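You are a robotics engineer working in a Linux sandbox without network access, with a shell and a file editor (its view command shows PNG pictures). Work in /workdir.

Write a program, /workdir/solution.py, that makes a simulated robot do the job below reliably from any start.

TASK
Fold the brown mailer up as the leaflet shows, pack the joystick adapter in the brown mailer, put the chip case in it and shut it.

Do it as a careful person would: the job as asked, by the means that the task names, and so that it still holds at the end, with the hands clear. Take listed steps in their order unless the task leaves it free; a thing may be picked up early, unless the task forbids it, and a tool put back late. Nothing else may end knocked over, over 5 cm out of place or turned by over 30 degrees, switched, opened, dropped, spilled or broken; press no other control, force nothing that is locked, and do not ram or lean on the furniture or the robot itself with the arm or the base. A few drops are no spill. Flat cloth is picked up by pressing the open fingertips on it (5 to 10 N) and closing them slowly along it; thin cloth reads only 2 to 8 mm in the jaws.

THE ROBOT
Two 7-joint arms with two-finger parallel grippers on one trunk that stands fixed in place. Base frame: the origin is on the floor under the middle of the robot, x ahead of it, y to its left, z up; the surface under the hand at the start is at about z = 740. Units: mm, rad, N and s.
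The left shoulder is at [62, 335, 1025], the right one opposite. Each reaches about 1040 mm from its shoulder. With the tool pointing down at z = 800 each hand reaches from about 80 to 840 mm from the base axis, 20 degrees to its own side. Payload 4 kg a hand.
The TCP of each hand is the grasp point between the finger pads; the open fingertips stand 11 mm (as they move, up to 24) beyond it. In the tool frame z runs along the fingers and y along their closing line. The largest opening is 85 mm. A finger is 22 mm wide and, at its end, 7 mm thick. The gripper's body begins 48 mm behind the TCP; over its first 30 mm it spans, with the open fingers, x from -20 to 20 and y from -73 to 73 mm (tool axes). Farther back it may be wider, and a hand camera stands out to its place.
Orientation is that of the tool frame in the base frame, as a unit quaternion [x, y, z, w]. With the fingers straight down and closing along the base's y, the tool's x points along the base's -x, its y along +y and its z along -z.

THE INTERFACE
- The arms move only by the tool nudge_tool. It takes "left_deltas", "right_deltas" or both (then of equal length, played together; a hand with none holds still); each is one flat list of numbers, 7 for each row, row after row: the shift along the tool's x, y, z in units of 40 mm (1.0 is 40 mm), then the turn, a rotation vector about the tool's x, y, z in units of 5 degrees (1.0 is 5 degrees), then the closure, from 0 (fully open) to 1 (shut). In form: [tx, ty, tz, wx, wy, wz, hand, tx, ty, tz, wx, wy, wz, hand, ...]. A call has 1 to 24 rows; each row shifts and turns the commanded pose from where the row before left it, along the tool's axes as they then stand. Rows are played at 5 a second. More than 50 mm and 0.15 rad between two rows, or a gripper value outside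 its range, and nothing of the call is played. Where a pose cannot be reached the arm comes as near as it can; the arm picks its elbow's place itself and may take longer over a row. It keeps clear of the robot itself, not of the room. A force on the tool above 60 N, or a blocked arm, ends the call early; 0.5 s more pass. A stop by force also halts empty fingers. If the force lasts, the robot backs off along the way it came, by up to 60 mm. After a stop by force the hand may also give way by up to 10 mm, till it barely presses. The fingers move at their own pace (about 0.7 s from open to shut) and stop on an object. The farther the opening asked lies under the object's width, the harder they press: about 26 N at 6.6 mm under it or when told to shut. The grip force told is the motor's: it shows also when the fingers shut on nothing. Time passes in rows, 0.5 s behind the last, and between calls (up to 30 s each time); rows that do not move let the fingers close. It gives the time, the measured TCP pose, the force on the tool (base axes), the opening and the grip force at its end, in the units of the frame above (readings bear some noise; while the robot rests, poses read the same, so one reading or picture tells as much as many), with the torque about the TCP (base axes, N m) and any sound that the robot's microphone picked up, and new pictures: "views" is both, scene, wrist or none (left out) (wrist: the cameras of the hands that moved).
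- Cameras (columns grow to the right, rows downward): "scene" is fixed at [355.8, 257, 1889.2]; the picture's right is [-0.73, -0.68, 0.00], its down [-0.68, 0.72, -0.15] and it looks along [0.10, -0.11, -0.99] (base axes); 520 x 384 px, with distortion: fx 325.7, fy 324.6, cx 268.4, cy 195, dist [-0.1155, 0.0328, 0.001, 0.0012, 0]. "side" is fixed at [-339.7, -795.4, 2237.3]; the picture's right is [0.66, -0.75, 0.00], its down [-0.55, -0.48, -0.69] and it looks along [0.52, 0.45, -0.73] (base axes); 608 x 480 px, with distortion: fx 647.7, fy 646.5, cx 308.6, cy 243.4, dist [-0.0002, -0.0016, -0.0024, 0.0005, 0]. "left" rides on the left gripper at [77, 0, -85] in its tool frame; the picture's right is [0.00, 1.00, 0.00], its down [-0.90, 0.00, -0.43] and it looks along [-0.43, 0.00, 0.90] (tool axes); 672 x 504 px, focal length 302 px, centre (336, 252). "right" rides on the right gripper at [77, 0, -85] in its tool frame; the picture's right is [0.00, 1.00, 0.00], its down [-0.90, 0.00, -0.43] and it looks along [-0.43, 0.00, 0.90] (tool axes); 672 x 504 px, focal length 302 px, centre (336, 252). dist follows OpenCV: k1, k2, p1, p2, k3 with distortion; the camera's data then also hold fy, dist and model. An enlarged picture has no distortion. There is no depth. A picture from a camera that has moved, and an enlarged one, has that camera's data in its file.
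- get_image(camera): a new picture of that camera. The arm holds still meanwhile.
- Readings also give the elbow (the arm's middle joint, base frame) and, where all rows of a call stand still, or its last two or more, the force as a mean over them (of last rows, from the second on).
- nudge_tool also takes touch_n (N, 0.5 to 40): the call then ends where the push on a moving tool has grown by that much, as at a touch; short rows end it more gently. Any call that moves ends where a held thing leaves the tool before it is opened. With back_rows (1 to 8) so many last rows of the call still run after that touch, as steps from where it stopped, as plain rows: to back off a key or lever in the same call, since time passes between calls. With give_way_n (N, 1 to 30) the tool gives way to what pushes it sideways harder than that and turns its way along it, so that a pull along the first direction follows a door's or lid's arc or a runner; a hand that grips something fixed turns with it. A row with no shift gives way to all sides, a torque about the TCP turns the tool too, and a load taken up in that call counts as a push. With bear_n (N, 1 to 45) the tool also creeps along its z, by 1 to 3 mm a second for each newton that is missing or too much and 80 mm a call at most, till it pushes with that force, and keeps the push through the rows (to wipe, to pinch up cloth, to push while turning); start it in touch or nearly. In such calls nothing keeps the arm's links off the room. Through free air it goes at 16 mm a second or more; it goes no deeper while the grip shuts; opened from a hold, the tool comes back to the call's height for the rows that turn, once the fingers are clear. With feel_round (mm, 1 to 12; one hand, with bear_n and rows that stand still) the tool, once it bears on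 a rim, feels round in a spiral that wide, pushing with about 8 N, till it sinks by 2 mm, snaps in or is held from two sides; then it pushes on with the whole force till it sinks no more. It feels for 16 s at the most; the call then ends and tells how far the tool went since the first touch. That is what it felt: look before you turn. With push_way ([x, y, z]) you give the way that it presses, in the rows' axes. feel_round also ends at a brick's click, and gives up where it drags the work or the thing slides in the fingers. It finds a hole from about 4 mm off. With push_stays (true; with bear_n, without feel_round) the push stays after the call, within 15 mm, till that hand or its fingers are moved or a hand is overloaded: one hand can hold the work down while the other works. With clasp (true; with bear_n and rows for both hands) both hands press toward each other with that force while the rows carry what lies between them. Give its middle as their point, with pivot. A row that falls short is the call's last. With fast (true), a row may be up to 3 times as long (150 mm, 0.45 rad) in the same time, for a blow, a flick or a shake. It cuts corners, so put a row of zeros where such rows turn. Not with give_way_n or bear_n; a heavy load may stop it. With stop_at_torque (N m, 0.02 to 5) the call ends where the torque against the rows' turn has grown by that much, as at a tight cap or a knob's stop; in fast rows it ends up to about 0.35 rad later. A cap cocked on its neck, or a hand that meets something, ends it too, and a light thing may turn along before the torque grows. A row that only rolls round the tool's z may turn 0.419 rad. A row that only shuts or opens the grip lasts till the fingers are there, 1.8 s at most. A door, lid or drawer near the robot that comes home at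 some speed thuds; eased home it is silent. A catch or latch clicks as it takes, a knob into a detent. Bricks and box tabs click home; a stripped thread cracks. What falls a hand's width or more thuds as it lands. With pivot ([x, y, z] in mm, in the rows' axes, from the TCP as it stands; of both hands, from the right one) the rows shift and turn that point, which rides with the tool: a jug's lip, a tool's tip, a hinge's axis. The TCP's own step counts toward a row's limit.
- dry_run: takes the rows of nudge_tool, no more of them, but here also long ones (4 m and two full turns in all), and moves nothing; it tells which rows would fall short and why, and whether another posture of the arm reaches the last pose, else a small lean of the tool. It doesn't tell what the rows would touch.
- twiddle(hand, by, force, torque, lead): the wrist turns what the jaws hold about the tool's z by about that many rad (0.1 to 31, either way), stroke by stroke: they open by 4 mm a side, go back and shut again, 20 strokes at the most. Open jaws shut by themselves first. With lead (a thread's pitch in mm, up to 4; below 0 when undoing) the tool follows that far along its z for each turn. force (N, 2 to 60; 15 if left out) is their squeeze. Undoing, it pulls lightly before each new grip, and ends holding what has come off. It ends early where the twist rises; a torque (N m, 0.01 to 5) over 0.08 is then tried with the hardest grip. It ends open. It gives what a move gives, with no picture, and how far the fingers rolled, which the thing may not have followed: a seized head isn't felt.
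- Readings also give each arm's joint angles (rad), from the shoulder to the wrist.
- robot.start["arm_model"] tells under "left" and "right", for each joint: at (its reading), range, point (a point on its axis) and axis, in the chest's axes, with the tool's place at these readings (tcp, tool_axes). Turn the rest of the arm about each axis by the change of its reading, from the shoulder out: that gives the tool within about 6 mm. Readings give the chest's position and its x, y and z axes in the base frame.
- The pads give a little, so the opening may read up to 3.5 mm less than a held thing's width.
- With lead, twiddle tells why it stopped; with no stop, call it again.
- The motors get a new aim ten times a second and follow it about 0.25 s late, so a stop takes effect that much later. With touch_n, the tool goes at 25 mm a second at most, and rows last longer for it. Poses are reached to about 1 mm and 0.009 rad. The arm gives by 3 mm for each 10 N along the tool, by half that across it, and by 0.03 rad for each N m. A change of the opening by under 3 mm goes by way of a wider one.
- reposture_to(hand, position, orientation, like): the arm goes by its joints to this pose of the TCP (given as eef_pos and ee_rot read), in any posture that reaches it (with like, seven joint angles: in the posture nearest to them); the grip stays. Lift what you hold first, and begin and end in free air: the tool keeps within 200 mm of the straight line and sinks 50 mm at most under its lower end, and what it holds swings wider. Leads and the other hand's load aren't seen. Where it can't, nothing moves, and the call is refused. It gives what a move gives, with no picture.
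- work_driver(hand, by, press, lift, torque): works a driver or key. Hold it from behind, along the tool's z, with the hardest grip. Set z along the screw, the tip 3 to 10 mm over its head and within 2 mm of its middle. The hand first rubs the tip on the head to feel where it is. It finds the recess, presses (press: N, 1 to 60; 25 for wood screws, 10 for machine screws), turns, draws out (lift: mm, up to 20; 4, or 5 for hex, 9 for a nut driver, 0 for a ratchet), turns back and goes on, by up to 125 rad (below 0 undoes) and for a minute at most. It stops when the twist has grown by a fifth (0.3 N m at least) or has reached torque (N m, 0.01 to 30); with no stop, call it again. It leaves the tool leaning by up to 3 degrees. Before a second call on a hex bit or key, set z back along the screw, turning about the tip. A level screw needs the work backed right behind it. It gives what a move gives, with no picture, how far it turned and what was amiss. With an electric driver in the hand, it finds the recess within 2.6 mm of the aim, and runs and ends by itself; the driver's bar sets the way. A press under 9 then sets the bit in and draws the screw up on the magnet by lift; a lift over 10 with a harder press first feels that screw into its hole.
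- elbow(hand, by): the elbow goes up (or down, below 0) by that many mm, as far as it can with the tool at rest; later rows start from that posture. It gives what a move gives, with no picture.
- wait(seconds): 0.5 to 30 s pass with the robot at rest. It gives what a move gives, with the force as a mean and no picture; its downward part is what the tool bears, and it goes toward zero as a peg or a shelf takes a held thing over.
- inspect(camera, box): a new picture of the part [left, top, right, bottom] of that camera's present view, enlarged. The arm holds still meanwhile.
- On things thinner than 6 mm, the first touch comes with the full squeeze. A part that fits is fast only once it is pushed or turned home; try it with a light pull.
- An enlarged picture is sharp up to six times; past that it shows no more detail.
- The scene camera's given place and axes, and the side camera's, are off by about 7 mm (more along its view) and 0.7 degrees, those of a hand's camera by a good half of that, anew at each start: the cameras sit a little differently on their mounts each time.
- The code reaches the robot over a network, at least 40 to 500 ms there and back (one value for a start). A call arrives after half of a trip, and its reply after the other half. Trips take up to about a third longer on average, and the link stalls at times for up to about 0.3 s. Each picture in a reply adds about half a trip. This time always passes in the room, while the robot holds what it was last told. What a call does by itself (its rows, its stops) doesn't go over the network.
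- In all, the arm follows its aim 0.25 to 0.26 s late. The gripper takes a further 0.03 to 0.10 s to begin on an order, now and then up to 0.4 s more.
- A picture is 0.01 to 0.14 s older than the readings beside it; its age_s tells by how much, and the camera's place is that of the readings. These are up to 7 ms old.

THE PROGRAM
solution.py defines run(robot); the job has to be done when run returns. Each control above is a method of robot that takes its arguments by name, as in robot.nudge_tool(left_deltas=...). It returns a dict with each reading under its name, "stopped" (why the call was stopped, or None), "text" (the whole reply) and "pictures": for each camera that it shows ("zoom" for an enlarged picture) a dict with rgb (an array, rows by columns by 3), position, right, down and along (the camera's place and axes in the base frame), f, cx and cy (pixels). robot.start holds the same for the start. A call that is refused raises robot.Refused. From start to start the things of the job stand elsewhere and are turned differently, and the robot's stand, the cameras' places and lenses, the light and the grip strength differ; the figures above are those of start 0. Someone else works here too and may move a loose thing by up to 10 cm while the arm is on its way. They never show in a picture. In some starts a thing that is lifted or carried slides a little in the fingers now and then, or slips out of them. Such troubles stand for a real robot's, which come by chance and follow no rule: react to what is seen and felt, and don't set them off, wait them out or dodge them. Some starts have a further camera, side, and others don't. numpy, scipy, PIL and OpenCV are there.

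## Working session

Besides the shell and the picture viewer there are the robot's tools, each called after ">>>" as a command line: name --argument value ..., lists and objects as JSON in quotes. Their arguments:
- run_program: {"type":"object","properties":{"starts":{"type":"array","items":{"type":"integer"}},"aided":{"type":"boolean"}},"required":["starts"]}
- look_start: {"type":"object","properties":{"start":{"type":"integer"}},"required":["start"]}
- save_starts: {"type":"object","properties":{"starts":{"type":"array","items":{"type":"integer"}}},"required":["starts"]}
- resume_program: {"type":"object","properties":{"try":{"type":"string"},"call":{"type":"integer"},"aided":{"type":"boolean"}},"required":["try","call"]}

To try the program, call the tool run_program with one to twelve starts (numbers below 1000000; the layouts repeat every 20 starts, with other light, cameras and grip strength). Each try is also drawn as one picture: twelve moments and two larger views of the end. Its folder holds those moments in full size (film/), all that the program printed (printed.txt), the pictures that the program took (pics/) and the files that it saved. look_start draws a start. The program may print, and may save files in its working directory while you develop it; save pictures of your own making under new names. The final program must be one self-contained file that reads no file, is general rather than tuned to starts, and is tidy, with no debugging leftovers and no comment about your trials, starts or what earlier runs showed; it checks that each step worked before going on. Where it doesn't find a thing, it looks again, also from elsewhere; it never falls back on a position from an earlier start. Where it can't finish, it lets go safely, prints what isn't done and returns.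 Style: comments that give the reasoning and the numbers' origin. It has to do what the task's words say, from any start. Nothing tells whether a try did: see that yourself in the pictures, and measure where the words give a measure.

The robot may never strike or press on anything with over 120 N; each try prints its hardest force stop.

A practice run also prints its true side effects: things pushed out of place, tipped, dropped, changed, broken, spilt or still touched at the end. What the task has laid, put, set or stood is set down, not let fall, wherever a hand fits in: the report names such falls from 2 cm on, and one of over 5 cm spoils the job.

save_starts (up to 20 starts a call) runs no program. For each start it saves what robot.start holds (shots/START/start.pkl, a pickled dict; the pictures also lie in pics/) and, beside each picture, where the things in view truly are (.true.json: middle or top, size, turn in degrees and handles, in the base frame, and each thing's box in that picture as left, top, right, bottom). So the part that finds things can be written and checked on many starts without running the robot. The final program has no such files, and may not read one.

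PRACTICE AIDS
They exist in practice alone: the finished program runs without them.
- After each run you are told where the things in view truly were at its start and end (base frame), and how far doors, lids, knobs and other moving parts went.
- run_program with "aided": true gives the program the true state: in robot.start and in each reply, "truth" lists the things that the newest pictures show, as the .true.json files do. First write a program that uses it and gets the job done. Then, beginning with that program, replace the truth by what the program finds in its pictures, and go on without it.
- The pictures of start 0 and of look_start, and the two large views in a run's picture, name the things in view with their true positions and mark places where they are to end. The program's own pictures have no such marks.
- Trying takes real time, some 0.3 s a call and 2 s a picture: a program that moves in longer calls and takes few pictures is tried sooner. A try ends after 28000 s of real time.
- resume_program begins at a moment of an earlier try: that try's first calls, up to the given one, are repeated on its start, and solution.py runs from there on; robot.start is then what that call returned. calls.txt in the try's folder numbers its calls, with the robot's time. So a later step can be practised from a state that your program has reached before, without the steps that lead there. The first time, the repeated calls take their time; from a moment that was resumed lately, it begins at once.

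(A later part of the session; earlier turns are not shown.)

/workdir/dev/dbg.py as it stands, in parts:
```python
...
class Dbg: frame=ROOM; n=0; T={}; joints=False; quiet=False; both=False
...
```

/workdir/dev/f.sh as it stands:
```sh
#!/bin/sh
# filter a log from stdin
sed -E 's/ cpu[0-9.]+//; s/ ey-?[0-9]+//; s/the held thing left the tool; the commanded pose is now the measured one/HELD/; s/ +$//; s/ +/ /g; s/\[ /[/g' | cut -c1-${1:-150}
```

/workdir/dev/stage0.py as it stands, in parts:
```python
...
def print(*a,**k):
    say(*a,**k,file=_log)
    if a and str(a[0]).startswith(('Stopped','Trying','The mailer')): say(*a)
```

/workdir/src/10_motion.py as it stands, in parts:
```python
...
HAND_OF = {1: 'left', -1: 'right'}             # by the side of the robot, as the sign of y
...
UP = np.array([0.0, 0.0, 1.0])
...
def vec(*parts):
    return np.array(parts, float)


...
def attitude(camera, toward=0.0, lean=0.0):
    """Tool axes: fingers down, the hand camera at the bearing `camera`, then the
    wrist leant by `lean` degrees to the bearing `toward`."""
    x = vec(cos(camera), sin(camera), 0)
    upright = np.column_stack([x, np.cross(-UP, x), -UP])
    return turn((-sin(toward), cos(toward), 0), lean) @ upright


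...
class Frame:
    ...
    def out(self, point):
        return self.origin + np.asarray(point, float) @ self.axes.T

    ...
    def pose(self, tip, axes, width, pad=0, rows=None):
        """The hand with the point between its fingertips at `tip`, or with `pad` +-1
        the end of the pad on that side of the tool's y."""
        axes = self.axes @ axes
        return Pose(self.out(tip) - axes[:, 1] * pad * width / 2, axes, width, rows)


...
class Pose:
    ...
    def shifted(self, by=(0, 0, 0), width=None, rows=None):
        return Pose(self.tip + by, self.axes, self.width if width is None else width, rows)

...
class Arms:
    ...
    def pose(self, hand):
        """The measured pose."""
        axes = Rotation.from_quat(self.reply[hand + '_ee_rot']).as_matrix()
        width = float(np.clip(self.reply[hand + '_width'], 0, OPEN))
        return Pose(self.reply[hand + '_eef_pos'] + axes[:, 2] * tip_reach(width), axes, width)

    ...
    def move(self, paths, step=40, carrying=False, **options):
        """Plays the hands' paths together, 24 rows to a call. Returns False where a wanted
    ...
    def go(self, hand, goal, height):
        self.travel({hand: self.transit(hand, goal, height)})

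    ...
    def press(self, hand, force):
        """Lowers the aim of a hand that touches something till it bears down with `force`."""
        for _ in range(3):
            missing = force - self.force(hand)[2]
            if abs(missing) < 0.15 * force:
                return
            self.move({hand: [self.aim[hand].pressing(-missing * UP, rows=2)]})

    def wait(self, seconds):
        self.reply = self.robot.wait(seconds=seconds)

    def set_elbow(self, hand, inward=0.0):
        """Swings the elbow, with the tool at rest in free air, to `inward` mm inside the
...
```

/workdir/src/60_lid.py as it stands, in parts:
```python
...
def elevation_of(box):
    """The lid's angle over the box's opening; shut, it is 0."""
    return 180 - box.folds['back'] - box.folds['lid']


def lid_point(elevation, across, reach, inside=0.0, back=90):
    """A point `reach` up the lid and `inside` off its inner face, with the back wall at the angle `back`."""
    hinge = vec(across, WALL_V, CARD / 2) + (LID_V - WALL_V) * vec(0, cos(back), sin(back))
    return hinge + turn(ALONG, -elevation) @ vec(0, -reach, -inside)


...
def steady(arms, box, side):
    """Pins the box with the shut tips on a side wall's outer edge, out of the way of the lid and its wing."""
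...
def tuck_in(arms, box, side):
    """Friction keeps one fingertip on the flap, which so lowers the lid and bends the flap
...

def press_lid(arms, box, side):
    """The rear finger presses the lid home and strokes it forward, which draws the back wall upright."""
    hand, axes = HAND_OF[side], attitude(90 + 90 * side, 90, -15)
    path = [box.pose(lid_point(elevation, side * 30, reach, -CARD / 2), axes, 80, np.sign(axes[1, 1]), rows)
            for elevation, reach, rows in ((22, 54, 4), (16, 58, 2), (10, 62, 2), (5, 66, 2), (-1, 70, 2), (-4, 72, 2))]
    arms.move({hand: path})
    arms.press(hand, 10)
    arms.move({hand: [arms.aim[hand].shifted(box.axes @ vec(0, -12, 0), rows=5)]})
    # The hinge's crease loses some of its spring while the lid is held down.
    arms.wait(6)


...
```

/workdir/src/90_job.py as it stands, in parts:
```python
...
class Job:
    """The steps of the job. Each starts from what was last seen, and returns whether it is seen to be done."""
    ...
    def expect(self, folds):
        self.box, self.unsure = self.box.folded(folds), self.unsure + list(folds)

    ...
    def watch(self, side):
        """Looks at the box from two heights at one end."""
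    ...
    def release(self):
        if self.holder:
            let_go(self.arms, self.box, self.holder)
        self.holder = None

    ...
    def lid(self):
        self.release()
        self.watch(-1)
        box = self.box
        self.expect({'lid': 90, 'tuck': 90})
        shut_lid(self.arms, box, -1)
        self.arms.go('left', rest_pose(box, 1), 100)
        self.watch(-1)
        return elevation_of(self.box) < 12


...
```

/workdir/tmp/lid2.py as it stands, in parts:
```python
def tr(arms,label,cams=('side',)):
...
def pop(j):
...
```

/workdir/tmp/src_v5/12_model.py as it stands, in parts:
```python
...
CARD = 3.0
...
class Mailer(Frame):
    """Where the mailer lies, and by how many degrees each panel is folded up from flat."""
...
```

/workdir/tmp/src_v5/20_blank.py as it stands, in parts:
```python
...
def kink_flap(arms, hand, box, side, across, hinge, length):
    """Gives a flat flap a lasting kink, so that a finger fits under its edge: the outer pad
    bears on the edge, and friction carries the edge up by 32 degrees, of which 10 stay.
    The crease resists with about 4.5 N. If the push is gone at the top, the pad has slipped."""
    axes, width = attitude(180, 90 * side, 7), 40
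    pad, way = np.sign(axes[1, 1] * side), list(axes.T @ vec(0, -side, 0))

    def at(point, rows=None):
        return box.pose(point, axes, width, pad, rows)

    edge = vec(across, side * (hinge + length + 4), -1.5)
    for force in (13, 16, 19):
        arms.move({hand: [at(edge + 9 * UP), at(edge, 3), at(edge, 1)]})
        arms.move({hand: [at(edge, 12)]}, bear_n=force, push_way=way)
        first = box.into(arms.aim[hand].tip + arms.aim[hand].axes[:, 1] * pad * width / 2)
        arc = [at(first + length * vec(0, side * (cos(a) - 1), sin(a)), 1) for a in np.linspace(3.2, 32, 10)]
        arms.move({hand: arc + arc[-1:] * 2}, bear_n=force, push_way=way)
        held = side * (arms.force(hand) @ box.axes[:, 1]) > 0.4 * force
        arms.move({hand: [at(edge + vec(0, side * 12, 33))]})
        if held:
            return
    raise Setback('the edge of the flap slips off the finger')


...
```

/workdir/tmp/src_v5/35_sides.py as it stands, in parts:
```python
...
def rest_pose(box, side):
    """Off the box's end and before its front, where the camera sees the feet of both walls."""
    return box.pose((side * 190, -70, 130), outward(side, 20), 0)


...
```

```bash
cd /workdir && cp -r src tmp/src_v6 && python3 - <<'E'
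import re
p='src/60_lid.py'; s=open(p).read()
a=s.index('def press_lid(')
s=s[:a]+'''def on_lid(box, side, elevation, reach, rows=None):
    """The end of the open jaws' rear finger on the lid."""
    axes = attitude(90 + 90 * side, 90, -15)
    return box.pose(lid_point(elevation, side * 30, reach, -CARD / 2), axes, 80, np.sign(axes[1, 1]), rows)


def press_lid(arms, box, side):
    """Presses the lid home and strokes it forward, which draws the back wall upright."""
    hand = HAND_OF[side]
    way = ((22, 54, 4), (16, 58, 2), (10, 62, 2), (5, 66, 2), (-1, 70, 2), (-4, 72, 2))
    arms.move({hand: [on_lid(box, side, *step) for step in way]})
    arms.press(hand, 10)
    arms.move({hand: [arms.aim[hand].shifted(box.axes @ vec(0, -12, 0), rows=5)]})
    # The hinge's crease loses some of its spring while the lid is held down.
    arms.wait(6)


def shut_lid(arms, box, side):
    hand, holder = HAND_OF[side], HAND_OF[-side]
    steady(arms, box, -side)
    ajar = elevation_of(box) < 30 and box.folds['tuck'] > 85       # the flap is in already
    if ajar:
        arms.go(hand, on_lid(box, side, 22, 54).shifted(45 * UP), 160)
        arms.set_elbow(hand)
    if ajar or tuck_in(arms, box, side):
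        press_lid(arms, box, side)
    arms.move({hand: [arms.aim[hand].shifted(width=80, rows=2), arms.aim[hand].shifted(150 * UP, 80, rows=9)]})
    arms.move({holder: [arms.aim[holder].shifted(35 * UP, rows=3)]})
'''
open(p,'w').write(s)
p='src/90_job.py'; s=open(p).read()
s=s.replace("""        self.expect({'lid': 90, 'tuck': 90})
        shut_lid""","""        # A shut lid has no outline of its own, so the fit starts from one that stands ajar.
        self.expect({'lid': 72, 'tuck': 102})
        shut_lid""")
s=s.replace("return elevation_of(self.box) < 12","return elevation_of(self.box) < 7      # the side walls hide the last 4 degrees")
open(p,'w').write(s)
E
cat > tmp/lid3.py <<'E'
def trial(j,dv,dz=0,dt=0):
    j.release(); j.watch(-1); box=j.box; a=j.arms
    j.expect({'lid':72,'tuck':102})
    steady(a,box,1); wrong=Mailer(*box.out((0,dv,0))[:2],box.yaw,{**box.folds,'tuck':box.folds['tuck']+dt}); wrong.origin=wrong.origin+dz*UP
    ok=tuck_in(a,wrong,-1); print('RESULT',dv,dz,ok)
    a.move({'right':[a.aim['right'].shifted(width=80,rows=2),a.aim['right'].shifted(150*UP,80,rows=9)]}); a.move({'left':[a.aim['left'].shifted(35*UP,rows=3)]}); tr(a,'lifted')
    a.go('left',rest_pose(box,1),100)
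def test(j,step):
    Dbg.trace=False
    pop(j); j.arms.go('left',rest_pose(j.box,1),100)
    Dbg.trace=True
    trial(j,0,0); Dbg.trace=False
    print('RESULT',step())
Job.carry_out=test
E
cat tmp/lid2.py tmp/lid3.py | python3 dev/resume.py 047_start4 15
```

```text
call 275
```

>>> resume_program --try "047_start4" --call 275 --aided true

```text
start 4: the program ran to its end; ended at 727 s after 80 calls; force stops 0; side effects: none; picture: runs/057_start4/film.png
truly, at the start (base frame, mm): brown mailer middle [507.0, 218.0, 741.0], turned -101.0 degrees; joystick adapter middle [540.0, 497.0, 748.0], turned 127.0 degrees; brown mailer inside top [511.0, 217.0, 743.0], turned -101.0 degrees; chip case middle [657.0, -33.0, 748.0], turned 71.0 degrees; brown mailer left front ear middle [445.0, 348.0, 741.0], turned to -0.0 degrees (shut 90.0, open 0.0); brown mailer front wall middle [422.0, 235.0, 741.0], turned to 0.0 degrees (shut 90.0, open 0.0); teal club t-shirt middle [618.0, -507.0, 766.0]; brown mailer left outer wall middle [531.0, 340.0, 741.0], turned to -0.0 degrees (shut 90.0, open 0.0); brown mailer left wall top middle [538.0, 373.0, 741.0], turned to 0.0 degrees (shut 90.0, open 0.0); brown mailer right front ear middle [401.0, 122.0, 741.0], turned to -0.0 degrees (shut 90.0, open 0.0); brown mailer left inner wall middle [544.0, 406.0, 741.0], turned to 0.0 degrees (shut 90.0, open 0.0); brown mailer right outer wall middle [483.0, 97.0, 741.0], turned to -0.0 degrees (shut 90.0, open 0.0); brown mailer left back ear middle [613.0, 314.0, 741.0], turned to 0.0 degrees (shut 90.0, open 0.0); brown mailer back wall middle [593.0, 201.0, 741.0], turned to -0.0 degrees (shut 90.0, open 0.0); brown mailer right wall top middle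 [476.0, 63.0, 741.0], turned to 0.0 degrees (shut 90.0, open 0.0); brown mailer right inner wall middle [470.0, 31.0, 741.0], turned to 0.0 degrees (shut 90.0, open 0.0)
truly, at the end (base frame, mm): brown mailer middle [480.0, -6.0, 741.0], turned 90.0 degrees; joystick adapter middle [481.0, 22.0, 751.0], turned 89.0 degrees; brown mailer inside top [476.0, -6.0, 743.0], turned 90.0 degrees; chip case middle [479.0, -38.0, 751.0], turned 90.0 degrees; brown mailer left wall top middle [479.0, -97.0, 803.0], turned to 82.2 degrees (shut 90.0, open 0.0); brown mailer right wall top middle [480.0, 84.0, 803.0], turned to 80.8 degrees (shut 90.0, open 0.0); brown mailer left front ear middle [511.0, -97.0, 771.0], turned to 89.5 degrees (shut 90.0, open 0.0); brown mailer right front ear middle [512.0, 84.0, 771.0], turned to 89.5 degrees (shut 90.0, open 0.0); brown mailer left outer wall middle [479.0, -100.0, 772.0], turned to 89.6 degrees (shut 90.0, open 0.0); brown mailer right outer wall middle [480.0, 87.0, 772.0], turned to 89.6 degrees (shut 90.0, open 0.0); brown mailer left lid wing middle [479.0, -89.0, 778.0], turned to 89.0 degrees (shut 90.0, open 0.0); brown mailer left inner wall middle [479.0, -93.0, 773.0], turned to 97.0 degrees (shut 90.0, open 0.0); brown mailer right inner wall middle [480.0, 80.0, 774.0], turned to 98.5 degrees (shut 90.0, open 0.0); brown mailer lid middle [479.0, -6.0, 800.0], turned to 91.1 degrees (shut 90.0, open 0.0); brown mailer front wall middle [537.0, -7.0, 772.0], turned to 89.1 degrees (shut 90.0, open 0.0); brown mailer tuck flap middle [534.0, -7.0, 771.0], turned to 88.5 degrees (shut 90.0, open 0.0)
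truly, parts that move: brown mailer left front ear turns from 90 (shut) to 0 (open) degrees: -0 at the start, -0 to 89.5 on the way, 89.5 at the end; brown mailer front wall turns from 90 (shut) to 0 (open) degrees: 0 at the start, 0 to 89.8 on the way, 89.1 at the end; brown mailer left outer wall turns from 90 (shut) to 0 (open) degrees: -0 at the start, -0 to 89.6 on the way, 89.6 at the end; brown mailer left wall top turns from 90 (shut) to 0 (open) degrees: 0 at the start, 0 to 82.2 on the way, 82.2 at the end; brown mailer right front ear turns from 90 (shut) to 0 (open) degrees: -0 at the start, -0 to 90.3 on the way, 89.5 at the end; brown mailer left inner wall turns from 90 (shut) to 0 (open) degrees: 0 at the start, 0 to 97.1 on the way, 97 at the end; brown mailer right outer wall turns from 90 (shut) to 0 (open) degrees: -0 at the start, -0 to 90.4 on the way, 89.6 at the end; brown mailer left back ear turns from 90 (shut) to 0 (open) degrees: 0 at the start, 0 to 0 on the way, 0 at the end
The mailer is folded, packed and shut.
```

```bash
cd /workdir && grep -E "^TR|STOP|RESULT|^@|^==" runs/057_start4/log.txt | sh dev/f.sh
```

```text
TR popped fr=89.8 ba=91.3 li=49.4 tu=55.8 e=39.3 tip[-82.4 116.2] [3.3 -1.3] -0.1 L [99.1 1. 81.8] [-0.4 -1.1 -0.2] R [-0.1 0.7 0.7]
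@1 478,-5,90.1 s0.98 err[-0.4 1.3] 0.1 fr=90/90 ba=92/91 li=48/49 tu=57/56
TR k3 fr=89.8 li=60.7 tu=69.9 [0.4 -1.3] -0.1 L [97.8 -1.7 60.4] [2.7 2.6 20.9] R [-0.6 -1.2 0.3]
TR k6 fr=89.8 li=63.7 tu=86.0 [-0.6 -1.3] -0.1 L [97.8 -1.8 60.4] [2.6 2.8 20. ] R [-1. -2.6 0.4]
TR k9 fr=89.8 li=54.6 tu=100.5 [-0.6 -1.3] -0.1 L [97.8 -1.8 60.4] [2.2 2.4 19.4] R [-0.1 -3.9 1.1]
TR k12 fr=89.8 li=53.3 tu=111.4 [-0.6 -1.3] -0.1 L [97.7 -1.8 60.4] [2.2 2.7 19.1] R [-0. -3.2 1.2]
TR k15 fr=89.8 li=56.2 tu=116.5 [-0.6 -1.3] -0.1 L [97.8 -1.8 60.4] [1.3 2.8 20.6] R [-0.3 -2.9 1.5]
TR k18 fr=89.8 li=61.8 tu=117.3 [-0.6 -1.3] -0.1 L [97.7 -1.8 60.4] [2.1 2.1 20.3] R [1.2 -2.3 1.2]
TR k21 fr=89.8 li=67.4 tu=116.9 [-0.6 -1.3] -0.1 L [97.8 -1.8 60.4] [2.5 1.7 20.6] R [0.4 -3.1 0.9]
TR k24 fr=89.8 li=67.4 tu=116.9 [-0.6 -1.3] -0.1 L [97.8 -1.8 60.3] [1.9 2.5 20.1] R [-0. -3. 1.]
RESULT 0 0 True
TR lifted fr=89.8 ba=90.8 li=68.1 tu=103.6 e=21.1 tip[-53.7 47.4] [-0.6 -1.3] -1.1 L [97.7 1.1 83.4] [-0.2 -0.1 0.9] R [0.5 -0.1 0.2]
== 15 shut the lid try 0 #325 672s
@2 477,-6,89.6 s0.95 err[-0.1 1.7] 0.6 fr=90/90 ba=92/91 li=67/68 tu=107/104
TR pr6 fr=89.3 li=90.9 tu=88.7 [0.1 -1.7] 0.4 L [97.5 -0.5 60.8] [2.8 3.6 20.2] R [-0.5 0.6 2.3]
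TR pr1 fr=89.1 li=91.2 tu=88.4 [0.1 -1.7] 0.4 L [97.4 -0.6 60.8] [2. 3.2 19.6] R [-0.8 6.9 10.7]
@3 479,-7,89.7 s0.97 err[-1.1 1.4] -0.3 fr=90/89 ba=92 li=85/91 tu=102/88
RESULT True
```

```bash
cd /workdir
awk '/^== 4 .* try 0/,/^== 5/' runs/052_start10/log.txt | sh dev/f.sh 140 | head -70
```

```text
== 4 fold up the front wall try 0 #74 160s
#75 ~fold_front_ 163s l [-11.3 -134.2 91. ] d[0.5 0.6 1.1] e0 F[0.3 0.4 -0.1] w39.9
#76 ~fold_front_ 164s l [-12.4 -127.3 39.1] d[-0.4 -0.8 -0.9] e1 F[-1.1 -0.3 -0.3] w39.9
#77 ~elbow 125.6 -281.6
#79 ~fold_front_ 176s r [4.7 -4.7 28.9] d[-0.3 0.3 -1.1] e0 F[0.4 -0.3 1.2] w0.0
#80 fold_front_ 178s r [5.5 12.9 4.7] d[0.5 -1.1 8.6] e1 F[3.5 2.3 15.2] w0.0
#81 press 179s r [5.4 12.8 4.7] d[0.4 -1.2 13.7] e1 F[5.1 2.2 26. ] w0.0
#82 kink_flap 181s l [-11. -100.4 3.1] d[1. 0.2 2.2] e0 F[0.9 0.3 5.3] w40.2
#83 kink_flap 184s l [-12.1 -74.7 2.8] d[-0.1 25.9 1.8] e1 F[0.9 -5.9 4.8] w43.8
#84 kink_flap 188s l [-12.1 -66.4 32.7] d[0.3 -3.1 0.3] e0 F[0. -11.1 1.4] w43.1
#85 kink_flap 189s l [-11.4 -108.8 35.7] d[0.6 3.8 1.8] e1 F[-0.2 0.2 -0.5] w40.0
#86 fold_front_ 192s l [-12.4 -78.8 44.2] d[-0.4 0.5 -0.5] e0 F[0.6 0.5 -0.6] w40.0
#87 fold_front_ 196s l [-11.3 -6.7 33.9] d[0.7 -0.2 -0.2] e0 F[0.5 0.3 0.7] w26.0
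#88 set_crease 208s l [-11.4 -6.8 34. ] F[-0. -0. -0.] w26.0
#88 set_crease 208s r [4.6 12.8 4.7] F[4.4 2.8 25.8] w0.0
#89 fold_front_ 211s l [-12.2 -87.6 96.4] d[-0.2 -0.7 -0.3] e0 F[0.2 0.1 -0.5] w26.0
#90 fold_front_ 213s r [6. -11.8 82.2] d[1. -0.8 1.2] e0 F[-0.3 0. -0.1] w0.0
#91 ~watch_front 214s l [-45.4 -114.3 135.2] d[-0.6 0.8 0.9] e0 F[-0.3 -0.4 1. ] w85.0
#92 ~watch_front 216s l [-93.6 -156.1 190.4] d[0.1 0.1 -0.7] e0 F[-0.5 0.8 0.1] w85.0
#93 ~watch_front 217s l [-110.1 -170.2 209.3] d[-0.1 -0.2 -0.7] e0 F[-0.6 0. -1.1] w85.0
#95 ~watch_front 219s l [-31.7 -154. 179.8] d[-0. 0. 1.9] e0 F[0.2 -0. -0.3] w85.0
#96 ~watch_front 220s l [-12.3 -150.9 168.6] d[-0.3 -0.9 -1.4] e0 F[-0.7 -0.1 -0.2] w85.0
@10 467,-31,-179.4 s0.88 err[0.3 -0.7] 0.6 fr=9/8 ba=81/79 li=-6/3 tu=8/14 e++=-31/-23
== 4 fold up the front wall try 1 #97 220s
#98 ~fold_front_ 223s l [-11.8 -125.9 49.7] d[0.2 0.6 -0.3] e0 F[0.5 -0. -0.1] w40.5
#99 ~fold_front_ 224s l [-12.2 -126.6 41. ] d[-0.2 -0.1 1. ] e0 F[-0.8 0.6 0.4] w40.5
#100 ~fold_front_ 227s r [5.1 -3.6 30. ] d[0.1 1.4 -0. ] e0 F[1.1 0.1 0.4] w0.0
#101 fold_front_ 230s r [4.5 13.2 4.8] d[-0.5 -0.8 8.7] e1 F[4.3 3.3 16.4] w0.0
#102 press 231s r [4.5 13.1 4.8] d[-0.5 -0.9 13.3] e1 F[6.8 4.3 28. ] w0.0
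#103 fold_front_ 234s l [-11.8 -81.3 43.8] d[0.2 -1.9 -0.9] e0 F[-1.2 -4.3 -2.8] w41.6
#104 fold_front_ 238s l [-11.3 -12.2 36.7] d[0.7 -5.7 2.6] e0 F[2.1 -10.4 7.2] w28.8
#105 set_crease 239s l [-12.7 -8.9 29.5] d[-0.7 -5.4 1.1] e0 F[1. -11.1 4.7] w31.3
#106 set_crease 241s l [-12.9 -8.5 34.6] d[-0.9 -3.2 2.8] e0 F[-0.5 -6.8 3.4] w29.6
#107 set_crease 242s l [-12.8 -8.5 32.7] d[-0.8 -4. 2.5] e0 F[-0.4 -7.5 3.8] w29.9
#108 set_crease 255s l [-13. -8.4 32.7] F[-0.7 -7.4 3.7] w29.9
#108 set_crease 255s r [3.5 13.6 4.7] F[5.4 4.6 27. ] w0.0
#109 fold_front_ 258s l [-10.8 -86.6 97. ] d[1.2 0.4 0.3] e0 F[-0.4 -0.2 0.9] w26.6
#110 fold_front_ 259s r [4.6 -11.7 81.9] d[-0.4 -0.7 0.4] e0 F[1.1 0.8 -0.3] w0.0
#111 ~watch_front 261s l [-44.9 -115.2 134.3] d[-1. -0.9 -0.4] e0 F[0. 0.1 -0.1] w85.0
#112 ~watch_front 262s l [-76. -141.3 172.1] d[1. 0.9 -0.3] e0 F[-0.1 0.7 -0.5] w85.0
#113 ~watch_front 263s l [-110.7 -169.5 210.1] d[-0.7 0.5 0.1] e0 F[0.2 -0.6 0.2] w85.0
#115 ~watch_front 265s l [-31.8 -154.9 178.4] d[-0. -1. 0.4] e1 F[-0. -0.5 -0.4] w85.0
#116 ~watch_front 266s l [-12.1 -150.5 170.2] d[-0.1 -0.5 0.2] e0 F[0.4 -0.4 1.6] w85.0
@11 467,-32,-179.6 s0.83 err[-0.4 0.5] 0.4 fr=88/86 ba=81/79 li=-4/3 tu=8/14 e++=-31/-23
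== 5 fold in the left ears try 0 #117 266s
```

```bash
cd /workdir && sed -i 's/friction carries the edge up by 32 degrees, of which 10 stay/friction carries the edge up by 36 degrees, of which 12 stay/; s/np.linspace(3.2, 32, 10)/np.linspace(3, 36, 12)/; s/at(edge + vec(0, side \* 12, 33))/at(edge + vec(0, side * 12, 37))/' src/20_blank.py && grep -n "36\|, 37" src/20_blank.py | head; sh dev/mk.sh </dev/null; timeout 500 python3 dev/smoke.py 4 11 2>&1 | tail -8
```

```text
114:    bears on the edge, and friction carries the edge up by 36 degrees, of which 12 stay.
127:        arc = [at(first + length * vec(0, side * (cos(a) - 1), sin(a)), 1) for a in np.linspace(3, 36, 12)]
130:        arms.move({hand: [at(edge + vec(0, side * 12, 37))]})
191:    way = [(50, 195, 45), (60, 180, 45), (70, 150, 42), (80, 125, 36), (90, 100, 28), (100, 80, 22),
retry 15 shut the lid
Stopped: it did not work in four tries. Not done: shut the lid.
4 ok 387 calls 63 pics 787 s; farthest left (507, 'pick_up')
retry 15 shut the lid
retry 15 shut the lid
retry 15 shut the lid
Stopped: it did not work in four tries. Not done: shut the lid.
11 ok 386 calls 63 pics 788 s; farthest left (448, 'press')
```

>>> run_program --starts '[21,24,31,32,33,34,36,37,38,39]' --aided true

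```text
start 21: the program ran to its end; ended at 725 s after 373 calls; force stops 0; side effects: none; picture: runs/058_start21/film.png
truly, at the start (base frame, mm): brown mailer middle [513.0, 129.0, 741.0], turned -81.0 degrees; joystick adapter middle [580.0, 409.0, 748.0], turned -60.0 degrees; brown mailer inside top [517.0, 130.0, 743.0], turned -81.0 degrees; chip case middle [486.0, -200.0, 748.0], turned 114.0 degrees; brown mailer right front ear middle [447.0, 2.0, 741.0], turned to -0.0 degrees (shut 90.0, open 0.0); brown mailer left inner wall middle [483.0, 318.0, 741.0], turned to 0.0 degrees (shut 90.0, open 0.0); brown mailer right inner wall middle [544.0, -59.0, 741.0], turned to 0.0 degrees (shut 90.0, open 0.0); brown mailer right wall top middle [538.0, -26.0, 741.0], turned to 0.0 degrees (shut 90.0, open 0.0); brown mailer right outer wall middle [533.0, 7.0, 741.0], turned to -0.0 degrees (shut 90.0, open 0.0); brown mailer left wall top middle [488.0, 285.0, 741.0], turned to 0.0 degrees (shut 90.0, open 0.0); brown mailer left outer wall middle [493.0, 252.0, 741.0], turned to -0.0 degrees (shut 90.0, open 0.0); brown mailer left back ear middle [579.0, 257.0, 741.0], turned to 0.0 degrees (shut 90.0, open 0.0); brown mailer left front ear middle [410.0, 229.0, 741.0], turned to -0.0 degrees (shut 90.0, open 0.0); brown mailer right back ear middle [616.0, 30.0, 741.0], turned to 0.0 degrees (shut 90.0, open 0.0); brown mailer front wall middle [428.0, 116.0, 741.0], turned to 0.0 degrees (shut 90.0, open 0.0); brown mailer left lid wing middle [667.0, 260.0, 741.0], turned to 0.0 degrees (shut 90.0, open 0.0)
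truly, at the end (base frame, mm): brown mailer middle [482.0, -9.0, 741.0], turned 91.0 degrees; joystick adapter middle [480.0, 19.0, 751.0], turned -90.0 degrees; brown mailer inside top [478.0, -9.0, 743.0], turned 91.0 degrees; chip case middle [483.0, -38.0, 751.0], turned 90.0 degrees; brown mailer left wall top middle [483.0, -99.0, 803.0], turned to 80.5 degrees (shut 90.0, open 0.0); brown mailer right wall top middle [481.0, 81.0, 803.0], turned to 80.2 degrees (shut 90.0, open 0.0); brown mailer left front ear middle [515.0, -99.0, 771.0], turned to 89.5 degrees (shut 90.0, open 0.0); brown mailer right front ear middle [513.0, 81.0, 771.0], turned to 89.5 degrees (shut 90.0, open 0.0); brown mailer left outer wall middle [483.0, -103.0, 772.0], turned to 89.6 degrees (shut 90.0, open 0.0); brown mailer right outer wall middle [481.0, 84.0, 772.0], turned to 89.6 degrees (shut 90.0, open 0.0); brown mailer left inner wall middle [483.0, -96.0, 774.0], turned to 98.7 degrees (shut 90.0, open 0.0); brown mailer left lid wing middle [482.0, -92.0, 778.0], turned to 89.0 degrees (shut 90.0, open 0.0); brown mailer right inner wall middle [481.0, 77.0, 774.0], turned to 99.0 degrees (shut 90.0, open 0.0); brown mailer right lid wing middle [481.0, 72.0, 778.0], turned to 91.9 degrees (shut 90.0, open 0.0); brown mailer left back ear middle [452.0, -100.0, 770.0], turned to 89.5 degrees (shut 90.0, open 0.0); brown mailer right back ear middle [450.0, 81.0, 770.0], turned to 89.5 degrees (shut 90.0, open 0.0)
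truly, parts that move: brown mailer right front ear turns from 90 (shut) to 0 (open) degrees: -0 at the start, -19.2 to 166.8 on the way, 89.5 at the end; brown mailer left inner wall turns from 90 (shut) to 0 (open) degrees: 0 at the start, 0 to 109.6 on the way, 98.7 at the end; brown mailer right inner wall turns from 90 (shut) to 0 (open) degrees: 0 at the start, 0 to 113.8 on the way, 99 at the end; brown mailer right wall top turns from 90 (shut) to 0 (open) degrees: 0 at the start, 0 to 99.3 on the way, 80.2 at the end; brown mailer right outer wall turns from 90 (shut) to 0 (open) degrees: -0 at the start, -0 to 90.4 on the way, 89.6 at the end; brown mailer left wall top turns from 90 (shut) to 0 (open) degrees: 0 at the start, 0 to 98.7 on the way, 80.5 at the end; brown mailer left outer wall turns from 90 (shut) to 0 (open) degrees: -0 at the start, -0 to 90.4 on the way, 89.6 at the end; brown mailer left back ear turns from 90 (shut) to 0 (open) degrees: 0 at the start, -52.8 to 159.5 on the way, 89.5 at the end
retry 15 shut the lid
The mailer is folded, packed and shut.

start 24: the program ran to its end; ended at 738 s after 332 calls; force stops 0; side effects: none; picture: runs/058_start24/film.png
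truly, at the start (base frame, mm): brown mailer middle [507.0, 218.0, 741.0], turned -101.0 degrees; joystick adapter middle [540.0, 497.0, 748.0], turned 127.0 degrees; brown mailer inside top [511.0, 217.0, 743.0], turned -101.0 degrees; chip case middle [657.0, -33.0, 748.0], turned 71.0 degrees; teal club t-shirt middle [618.0, -507.0, 766.0]; brown mailer left front ear middle [445.0, 348.0, 741.0], turned to -0.0 degrees (shut 90.0, open 0.0); brown mailer left inner wall middle [544.0, 406.0, 741.0], turned to 0.0 degrees (shut 90.0, open 0.0); brown mailer left wall top middle [538.0, 373.0, 741.0], turned to 0.0 degrees (shut 90.0, open 0.0); brown mailer left outer wall middle [531.0, 340.0, 741.0], turned to -0.0 degrees (shut 90.0, open 0.0); brown mailer front wall middle [422.0, 235.0, 741.0], turned to 0.0 degrees (shut 90.0, open 0.0); brown mailer left back ear middle [613.0, 314.0, 741.0], turned to 0.0 degrees (shut 90.0, open 0.0); brown mailer back wall middle [593.0, 201.0, 741.0], turned to -0.0 degrees (shut 90.0, open 0.0); brown mailer right front ear middle [401.0, 122.0, 741.0], turned to -0.0 degrees (shut 90.0, open 0.0); brown mailer left lid wing middle [697.0, 287.0, 741.0], turned to 0.0 degrees (shut 90.0, open 0.0); folded club t-shirt middle [527.0, -863.0, 771.0], turned -89.0 degrees; folded club t-shirt middle [536.0, -858.0, 750.0], turned -91.0 degrees
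truly, at the end (base frame, mm): brown mailer middle [484.0, -11.0, 741.0], turned 91.0 degrees; joystick adapter middle [487.0, 19.0, 751.0], turned 91.0 degrees; brown mailer inside top [480.0, -11.0, 743.0], turned 91.0 degrees; chip case middle [482.0, -41.0, 751.0], turned 91.0 degrees; brown mailer left wall top middle [485.0, -101.0, 803.0], turned to 85.6 degrees (shut 90.0, open 0.0); brown mailer right wall top middle [482.0, 79.0, 803.0], turned to 83.9 degrees (shut 90.0, open 0.0); brown mailer left front ear middle [517.0, -101.0, 771.0], turned to 89.5 degrees (shut 90.0, open 0.0); brown mailer right front ear middle [514.0, 80.0, 771.0], turned to 89.5 degrees (shut 90.0, open 0.0); brown mailer left outer wall middle [485.0, -105.0, 772.0], turned to 89.6 degrees (shut 90.0, open 0.0); brown mailer right outer wall middle [482.0, 82.0, 772.0], turned to 89.6 degrees (shut 90.0, open 0.0); brown mailer left inner wall middle [485.0, -98.0, 773.0], turned to 93.7 degrees (shut 90.0, open 0.0); brown mailer left lid wing middle [485.0, -93.0, 778.0], turned to 90.1 degrees (shut 90.0, open 0.0); brown mailer right inner wall middle [482.0, 75.0, 773.0], turned to 95.4 degrees (shut 90.0, open 0.0); brown mailer right lid wing middle [482.0, 71.0, 778.0], turned to 89.9 degrees (shut 90.0, open 0.0); brown mailer left back ear middle [455.0, -102.0, 770.0], turned to 89.5 degrees (shut 90.0, open 0.0); brown mailer right back ear middle [451.0, 78.0, 770.0], turned to 89.5 degrees (shut 90.0, open 0.0)
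truly, parts that move: brown mailer left front ear turns from 90 (shut) to 0 (open) degrees: -0 at the start, -27.9 to 162.8 on the way, 89.5 at the end; brown mailer left inner wall turns from 90 (shut) to 0 (open) degrees: 0 at the start, 0 to 111 on the way, 93.7 at the end; brown mailer left wall top turns from 90 (shut) to 0 (open) degrees: 0 at the start, 0 to 98.9 on the way, 85.6 at the end; brown mailer left outer wall turns from 90 (shut) to 0 (open) degrees: -0 at the start, -0 to 90.4 on the way, 89.6 at the end; brown mailer front wall turns from 90 (shut) to 0 (open) degrees: 0 at the start, 0 to 147 on the way, 89.1 at the end; brown mailer left back ear turns from 90 (shut) to 0 (open) degrees: 0 at the start, -52.4 to 159.6 on the way, 89.5 at the end; brown mailer back wall turns from 90 (shut) to 0 (open) degrees: -0 at the start, -0 to 153 on the way, 91.3 at the end; brown mailer right front ear turns from 90 (shut) to 0 (open) degrees: -0 at the start, -27.9 to 161.6 on the way, 89.5 at the end
The mailer is folded, packed and shut.

start 31: the program ran to its end; ended at 780 s after 369 calls; force stops 0; side effects: none; picture: runs/058_start31/film.png
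truly, at the start (base frame, mm): brown mailer middle [563.0, 175.0, 741.0], turned -88.0 degrees; joystick adapter middle [786.0, 423.0, 748.0], turned 94.0 degrees; brown mailer inside top [567.0, 175.0, 743.0], turned -88.0 degrees; chip case middle [609.0, -160.0, 748.0], turned -170.0 degrees; brown mailer left inner wall middle [558.0, 366.0, 741.0], turned to 0.0 degrees (shut 90.0, open 0.0); brown mailer left wall top middle [558.0, 333.0, 741.0], turned to 0.0 degrees (shut 90.0, open 0.0); brown mailer left front ear middle [474.0, 287.0, 741.0], turned to -0.0 degrees (shut 90.0, open 0.0); brown mailer left outer wall middle [559.0, 299.0, 741.0], turned to -0.0 degrees (shut 90.0, open 0.0); teal club t-shirt middle [718.0, -557.0, 766.0]; brown mailer left back ear middle [645.0, 292.0, 741.0], turned to 0.0 degrees (shut 90.0, open 0.0); brown mailer front wall middle [476.0, 172.0, 741.0], turned to 0.0 degrees (shut 90.0, open 0.0); brown mailer left lid wing middle [733.0, 284.0, 741.0], turned to 0.0 degrees (shut 90.0, open 0.0); brown mailer back wall middle [650.0, 177.0, 741.0], turned to -0.0 degrees (shut 90.0, open 0.0)
truly, at the end (base frame, mm): brown mailer middle [502.0, -8.0, 741.0], turned 90.0 degrees; joystick adapter middle [505.0, 21.0, 751.0], turned 90.0 degrees; brown mailer inside top [498.0, -8.0, 743.0], turned 90.0 degrees; chip case middle [503.0, -38.0, 751.0], turned 89.0 degrees; brown mailer right wall top middle [502.0, 82.0, 803.0], turned to 82.2 degrees (shut 90.0, open 0.0); brown mailer left wall top middle [502.0, -98.0, 803.0], turned to 82.3 degrees (shut 90.0, open 0.0); brown mailer right front ear middle [534.0, 82.0, 771.0], turned to 89.5 degrees (shut 90.0, open 0.0); brown mailer left front ear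 middle [534.0, -98.0, 771.0], turned to 89.5 degrees (shut 90.0, open 0.0); brown mailer right outer wall middle [502.0, 86.0, 772.0], turned to 89.6 degrees (shut 90.0, open 0.0); brown mailer left outer wall middle [502.0, -101.0, 772.0], turned to 89.6 degrees (shut 90.0, open 0.0); brown mailer right inner wall middle [502.0, 79.0, 773.0], turned to 97.1 degrees (shut 90.0, open 0.0); brown mailer left inner wall middle [502.0, -94.0, 773.0], turned to 97.0 degrees (shut 90.0, open 0.0); brown mailer left lid wing middle [501.0, -90.0, 778.0], turned to 90.8 degrees (shut 90.0, open 0.0); brown mailer right lid wing middle [502.0, 72.0, 778.0], turned to 95.1 degrees (shut 90.0, open 0.0); brown mailer right back ear middle [472.0, 82.0, 770.0], turned to 89.5 degrees (shut 90.0, open 0.0); brown mailer left back ear middle [471.0, -98.0, 770.0], turned to 89.5 degrees (shut 90.0, open 0.0)
truly, parts that move: brown mailer left inner wall turns from 90 (shut) to 0 (open) degrees: 0 at the start, 0 to 109.9 on the way, 97 at the end; brown mailer left wall top turns from 90 (shut) to 0 (open) degrees: 0 at the start, 0 to 99.3 on the way, 82.3 at the end; brown mailer left front ear turns from 90 (shut) to 0 (open) degrees: -0 at the start, -16.8 to 159.1 on the way, 89.5 at the end; brown mailer left outer wall turns from 90 (shut) to 0 (open) degrees: -0 at the start, -0 to 90.4 on the way, 89.6 at the end; brown mailer left back ear turns from 90 (shut) to 0 (open) degrees: 0 at the start, -57.6 to 160.9 on the way, 89.5 at the end; brown mailer front wall turns from 90 (shut) to 0 (open) degrees: 0 at the start, 0 to 142.3 on the way, 89.1 at the end; brown mailer left lid wing turns from 90 (shut) to 0 (open) degrees: 0 at the start, 0 to 161.7 on the way, 90.8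 at the end; brown mailer back wall turns from 90 (shut) to 0 (open) degrees: -0 at the start, -0.1 to 154.6 on the way, 91.2 at the end
retry 15 shut the lid
The mailer is folded, packed and shut.

start 32: the program ran to its end; ended at 656 s after 331 calls; force stops 0; side effects: none; picture: runs/058_start32/film.png
truly, at the start (base frame, mm): brown mailer middle [478.0, 192.0, 741.0], turned -82.0 degrees; joystick adapter middle [472.0, 473.0, 748.0], turned 98.0 degrees; brown mailer inside top [482.0, 193.0, 743.0], turned -82.0 degrees; chip case middle [622.0, -39.0, 748.0], turned -52.0 degrees; teal club t-shirt middle [618.0, -507.0, 766.0]; brown mailer left inner wall middle [453.0, 382.0, 741.0], turned to 0.0 degrees (shut 90.0, open 0.0); brown mailer left wall top middle [457.0, 349.0, 741.0], turned to 0.0 degrees (shut 90.0, open 0.0); brown mailer left outer wall middle [462.0, 315.0, 741.0], turned to -0.0 degrees (shut 90.0, open 0.0); brown mailer left front ear middle [378.0, 295.0, 741.0], turned to -0.0 degrees (shut 90.0, open 0.0); brown mailer left back ear middle [548.0, 318.0, 741.0], turned to 0.0 degrees (shut 90.0, open 0.0); brown mailer left lid wing middle [636.0, 319.0, 741.0], turned to 0.0 degrees (shut 90.0, open 0.0); folded club t-shirt middle [527.0, -863.0, 771.0], turned -89.0 degrees; brown mailer front wall middle [393.0, 181.0, 741.0], turned to 0.0 degrees (shut 90.0, open 0.0)
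truly, at the end (base frame, mm): brown mailer middle [481.0, -12.0, 741.0], turned 91.0 degrees; joystick adapter middle [484.0, 16.0, 751.0], turned 91.0 degrees; brown mailer inside top [477.0, -12.0, 743.0], turned 91.0 degrees; chip case middle [483.0, -42.0, 751.0], turned -89.0 degrees; brown mailer left wall top middle [482.0, -102.0, 803.0], turned to 81.6 degrees (shut 90.0, open 0.0); brown mailer right wall top middle [481.0, 78.0, 803.0], turned to 81.1 degrees (shut 90.0, open 0.0); brown mailer left front ear middle [514.0, -102.0, 771.0], turned to 89.5 degrees (shut 90.0, open 0.0); brown mailer right front ear middle [512.0, 79.0, 771.0], turned to 89.5 degrees (shut 90.0, open 0.0); brown mailer left outer wall middle [482.0, -105.0, 772.0], turned to 89.6 degrees (shut 90.0, open 0.0); brown mailer right outer wall middle [480.0, 82.0, 772.0], turned to 89.6 degrees (shut 90.0, open 0.0); brown mailer left inner wall middle [482.0, -98.0, 774.0], turned to 97.7 degrees (shut 90.0, open 0.0); brown mailer left lid wing middle [482.0, -94.0, 778.0], turned to 89.0 degrees (shut 90.0, open 0.0); brown mailer right inner wall middle [481.0, 75.0, 774.0], turned to 98.1 degrees (shut 90.0, open 0.0); brown mailer right lid wing middle [480.0, 70.0, 778.0], turned to 90.0 degrees (shut 90.0, open 0.0); brown mailer left back ear middle [451.0, -102.0, 770.0], turned to 89.5 degrees (shut 90.0, open 0.0); brown mailer right back ear middle [450.0, 78.0, 770.0], turned to 89.5 degrees (shut 90.0, open 0.0)
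truly, parts that move: brown mailer left inner wall turns from 90 (shut) to 0 (open) degrees: 0 at the start, 0 to 111.2 on the way, 97.7 at the end; brown mailer left wall top turns from 90 (shut) to 0 (open) degrees: 0 at the start, 0 to 98.2 on the way, 81.6 at the end; brown mailer left outer wall turns from 90 (shut) to 0 (open) degrees: -0 at the start, -0 to 90.4 on the way, 89.6 at the end; brown mailer left front ear turns from 90 (shut) to 0 (open) degrees: -0 at the start, -17.3 to 157.8 on the way, 89.5 at the end; brown mailer left back ear turns from 90 (shut) to 0 (open) degrees: 0 at the start, -52.6 to 161.7 on the way, 89.5 at the end; brown mailer left lid wing turns from 90 (shut) to 0 (open) degrees: 0 at the start, 0 to 159.5 on the way, 89 at the end; brown mailer front wall turns from 90 (shut) to 0 (open) degrees: 0 at the start, 0 to 142.6 on the way, 89.1 at the end; brown mailer back wall turns from 90 (shut) to 0 (open) degrees: -0 at the start, -0 to 153.1 on the way, 91.3 at the end
The mailer is folded, packed and shut.

start 33: the program ran to its end; ended at 852 s after 427 calls; force stops 0; side effects: none; picture: runs/058_start33/film.png
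truly, at the start (base frame, mm): brown mailer middle [469.0, 41.0, 741.0], turned 33.0 degrees; joystick adapter middle [519.0, 412.0, 748.0], turned 4.0 degrees; brown mailer inside top [466.0, 45.0, 743.0], turned 33.0 degrees; chip case middle [474.0, -206.0, 748.0], turned -108.0 degrees; brown mailer right lid wing middle [461.0, 243.0, 741.0], turned to 0.0 degrees (shut 90.0, open 0.0); brown mailer left front ear middle [419.0, -93.0, 741.0], turned to -0.0 degrees (shut 90.0, open 0.0); brown mailer right back ear middle [518.0, 176.0, 741.0], turned to 0.0 degrees (shut 90.0, open 0.0); brown mailer front wall middle [516.0, -31.0, 741.0], turned to 0.0 degrees (shut 90.0, open 0.0); brown mailer lid middle [374.0, 186.0, 741.0], turned to -0.0 degrees (shut 90.0, open 0.0); brown mailer left outer wall middle [365.0, -27.0, 741.0], turned to -0.0 degrees (shut 90.0, open 0.0); brown mailer tuck flap middle [329.0, 254.0, 741.0], turned to -0.0 degrees (shut 90.0, open 0.0); brown mailer left wall top middle [337.0, -45.0, 741.0], turned to 0.0 degrees (shut 90.0, open 0.0); brown mailer left inner wall middle [309.0, -63.0, 741.0], turned to 0.0 degrees (shut 90.0, open 0.0); brown mailer back wall middle [421.0, 114.0, 741.0], turned to -0.0 degrees (shut 90.0, open 0.0); brown mailer right outer wall middle [572.0, 109.0, 741.0], turned to -0.0 degrees (shut 90.0, open 0.0); brown mailer right wall top middle [601.0, 128.0, 741.0], turned to 0.0 degrees (shut 90.0, open 0.0)
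truly, at the end (base frame, mm): brown mailer middle [469.0, -12.0, 741.0], turned 96.0 degrees; joystick adapter middle [467.0, 17.0, 751.0], turned 96.0 degrees; brown mailer inside top [465.0, -13.0, 743.0], turned 96.0 degrees; chip case middle [468.0, -42.0, 751.0], turned -84.0 degrees; brown mailer left wall top middle [477.0, -102.0, 803.0], turned to 80.6 degrees (shut 90.0, open 0.0); brown mailer right wall top middle [460.0, 78.0, 803.0], turned to 81.6 degrees (shut 90.0, open 0.0); brown mailer left front ear middle [509.0, -99.0, 771.0], turned to 89.5 degrees (shut 90.0, open 0.0); brown mailer left outer wall middle [478.0, -105.0, 772.0], turned to 89.6 degrees (shut 90.0, open 0.0); brown mailer right front ear middle [492.0, 81.0, 771.0], turned to 89.5 degrees (shut 90.0, open 0.0); brown mailer left inner wall middle [477.0, -98.0, 774.0], turned to 98.7 degrees (shut 90.0, open 0.0); brown mailer left lid wing middle [476.0, -94.0, 778.0], turned to 89.0 degrees (shut 90.0, open 0.0); brown mailer right outer wall middle [459.0, 81.0, 772.0], turned to 89.6 degrees (shut 90.0, open 0.0); brown mailer right inner wall middle [460.0, 74.0, 774.0], turned to 97.7 degrees (shut 90.0, open 0.0); brown mailer right lid wing middle [460.0, 68.0, 778.0], turned to 92.7 degrees (shut 90.0, open 0.0); brown mailer left back ear middle [447.0, -105.0, 770.0], turned to 89.5 degrees (shut 90.0, open 0.0); brown mailer right back ear middle [429.0, 74.0, 770.0], turned to 89.5 degrees (shut 90.0, open 0.0)
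truly, parts that move: brown mailer right lid wing turns from 90 (shut) to 0 (open) degrees: 0 at the start, -5.1 to 166.5 on the way, 92.7 at the end; brown mailer left front ear turns from 90 (shut) to 0 (open) degrees: -0 at the start, -22.2 to 161.8 on the way, 89.5 at the end; brown mailer right back ear turns from 90 (shut) to 0 (open) degrees: 0 at the start, -53.5 to 161.2 on the way, 89.5 at the end; brown mailer front wall turns from 90 (shut) to 0 (open) degrees: 0 at the start, 0 to 144.3 on the way, 89.1 at the end; brown mailer lid turns from 90 (shut) to 0 (open) degrees: -0 at the start, -30 to 91.2 on the way, 91.1 at the end; brown mailer left outer wall turns from 90 (shut) to 0 (open) degrees: -0 at the start, -0 to 90.4 on the way, 89.6 at the end; brown mailer tuck flap turns from 90 (shut) to 0 (open) degrees: -0 at the start, -0 to 117.5 on the way, 88.4 at the end; brown mailer left wall top turns from 90 (shut) to 0 (open) degrees: 0 at the start, 0 to 99.4 on the way, 80.6 at the end
retry 4 fold up the front wall
retry 15 shut the lid
The mailer is folded, packed and shut.

start 34: the program ran to its end; ended at 765 s after 388 calls; force stops 0; side effects: none; picture: runs/058_start34/film.png
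truly, at the start (base frame, mm): brown mailer middle [530.0, 235.0, 741.0], turned -110.0 degrees; joystick adapter middle [420.0, 449.0, 748.0], turned -75.0 degrees; brown mailer inside top [533.0, 233.0, 743.0], turned -110.0 degrees; chip case middle [552.0, -58.0, 748.0], turned -155.0 degrees; brown mailer right inner wall middle [466.0, 55.0, 741.0], turned to 0.0 degrees (shut 90.0, open 0.0); brown mailer right wall top middle [477.0, 86.0, 741.0], turned to 0.0 degrees (shut 90.0, open 0.0); brown mailer right front ear middle [410.0, 155.0, 741.0], turned to -0.0 degrees (shut 90.0, open 0.0); brown mailer right outer wall middle [488.0, 118.0, 741.0], turned to -0.0 degrees (shut 90.0, open 0.0); brown mailer left front ear middle [487.0, 372.0, 741.0], turned to -0.0 degrees (shut 90.0, open 0.0); brown mailer right back ear middle [572.0, 98.0, 741.0], turned to 0.0 degrees (shut 90.0, open 0.0); brown mailer left inner wall middle [594.0, 415.0, 741.0], turned to 0.0 degrees (shut 90.0, open 0.0); brown mailer left wall top middle [583.0, 383.0, 741.0], turned to 0.0 degrees (shut 90.0, open 0.0); brown mailer left outer wall middle [571.0, 351.0, 741.0], turned to -0.0 degrees (shut 90.0, open 0.0); brown mailer front wall middle [448.0, 264.0, 741.0], turned to 0.0 degrees (shut 90.0, open 0.0); brown mailer right lid wing middle [658.0, 78.0, 741.0], turned to 0.0 degrees (shut 90.0, open 0.0); brown mailer left back ear middle [649.0, 314.0, 741.0], turned to 0.0 degrees (shut 90.0, open 0.0)
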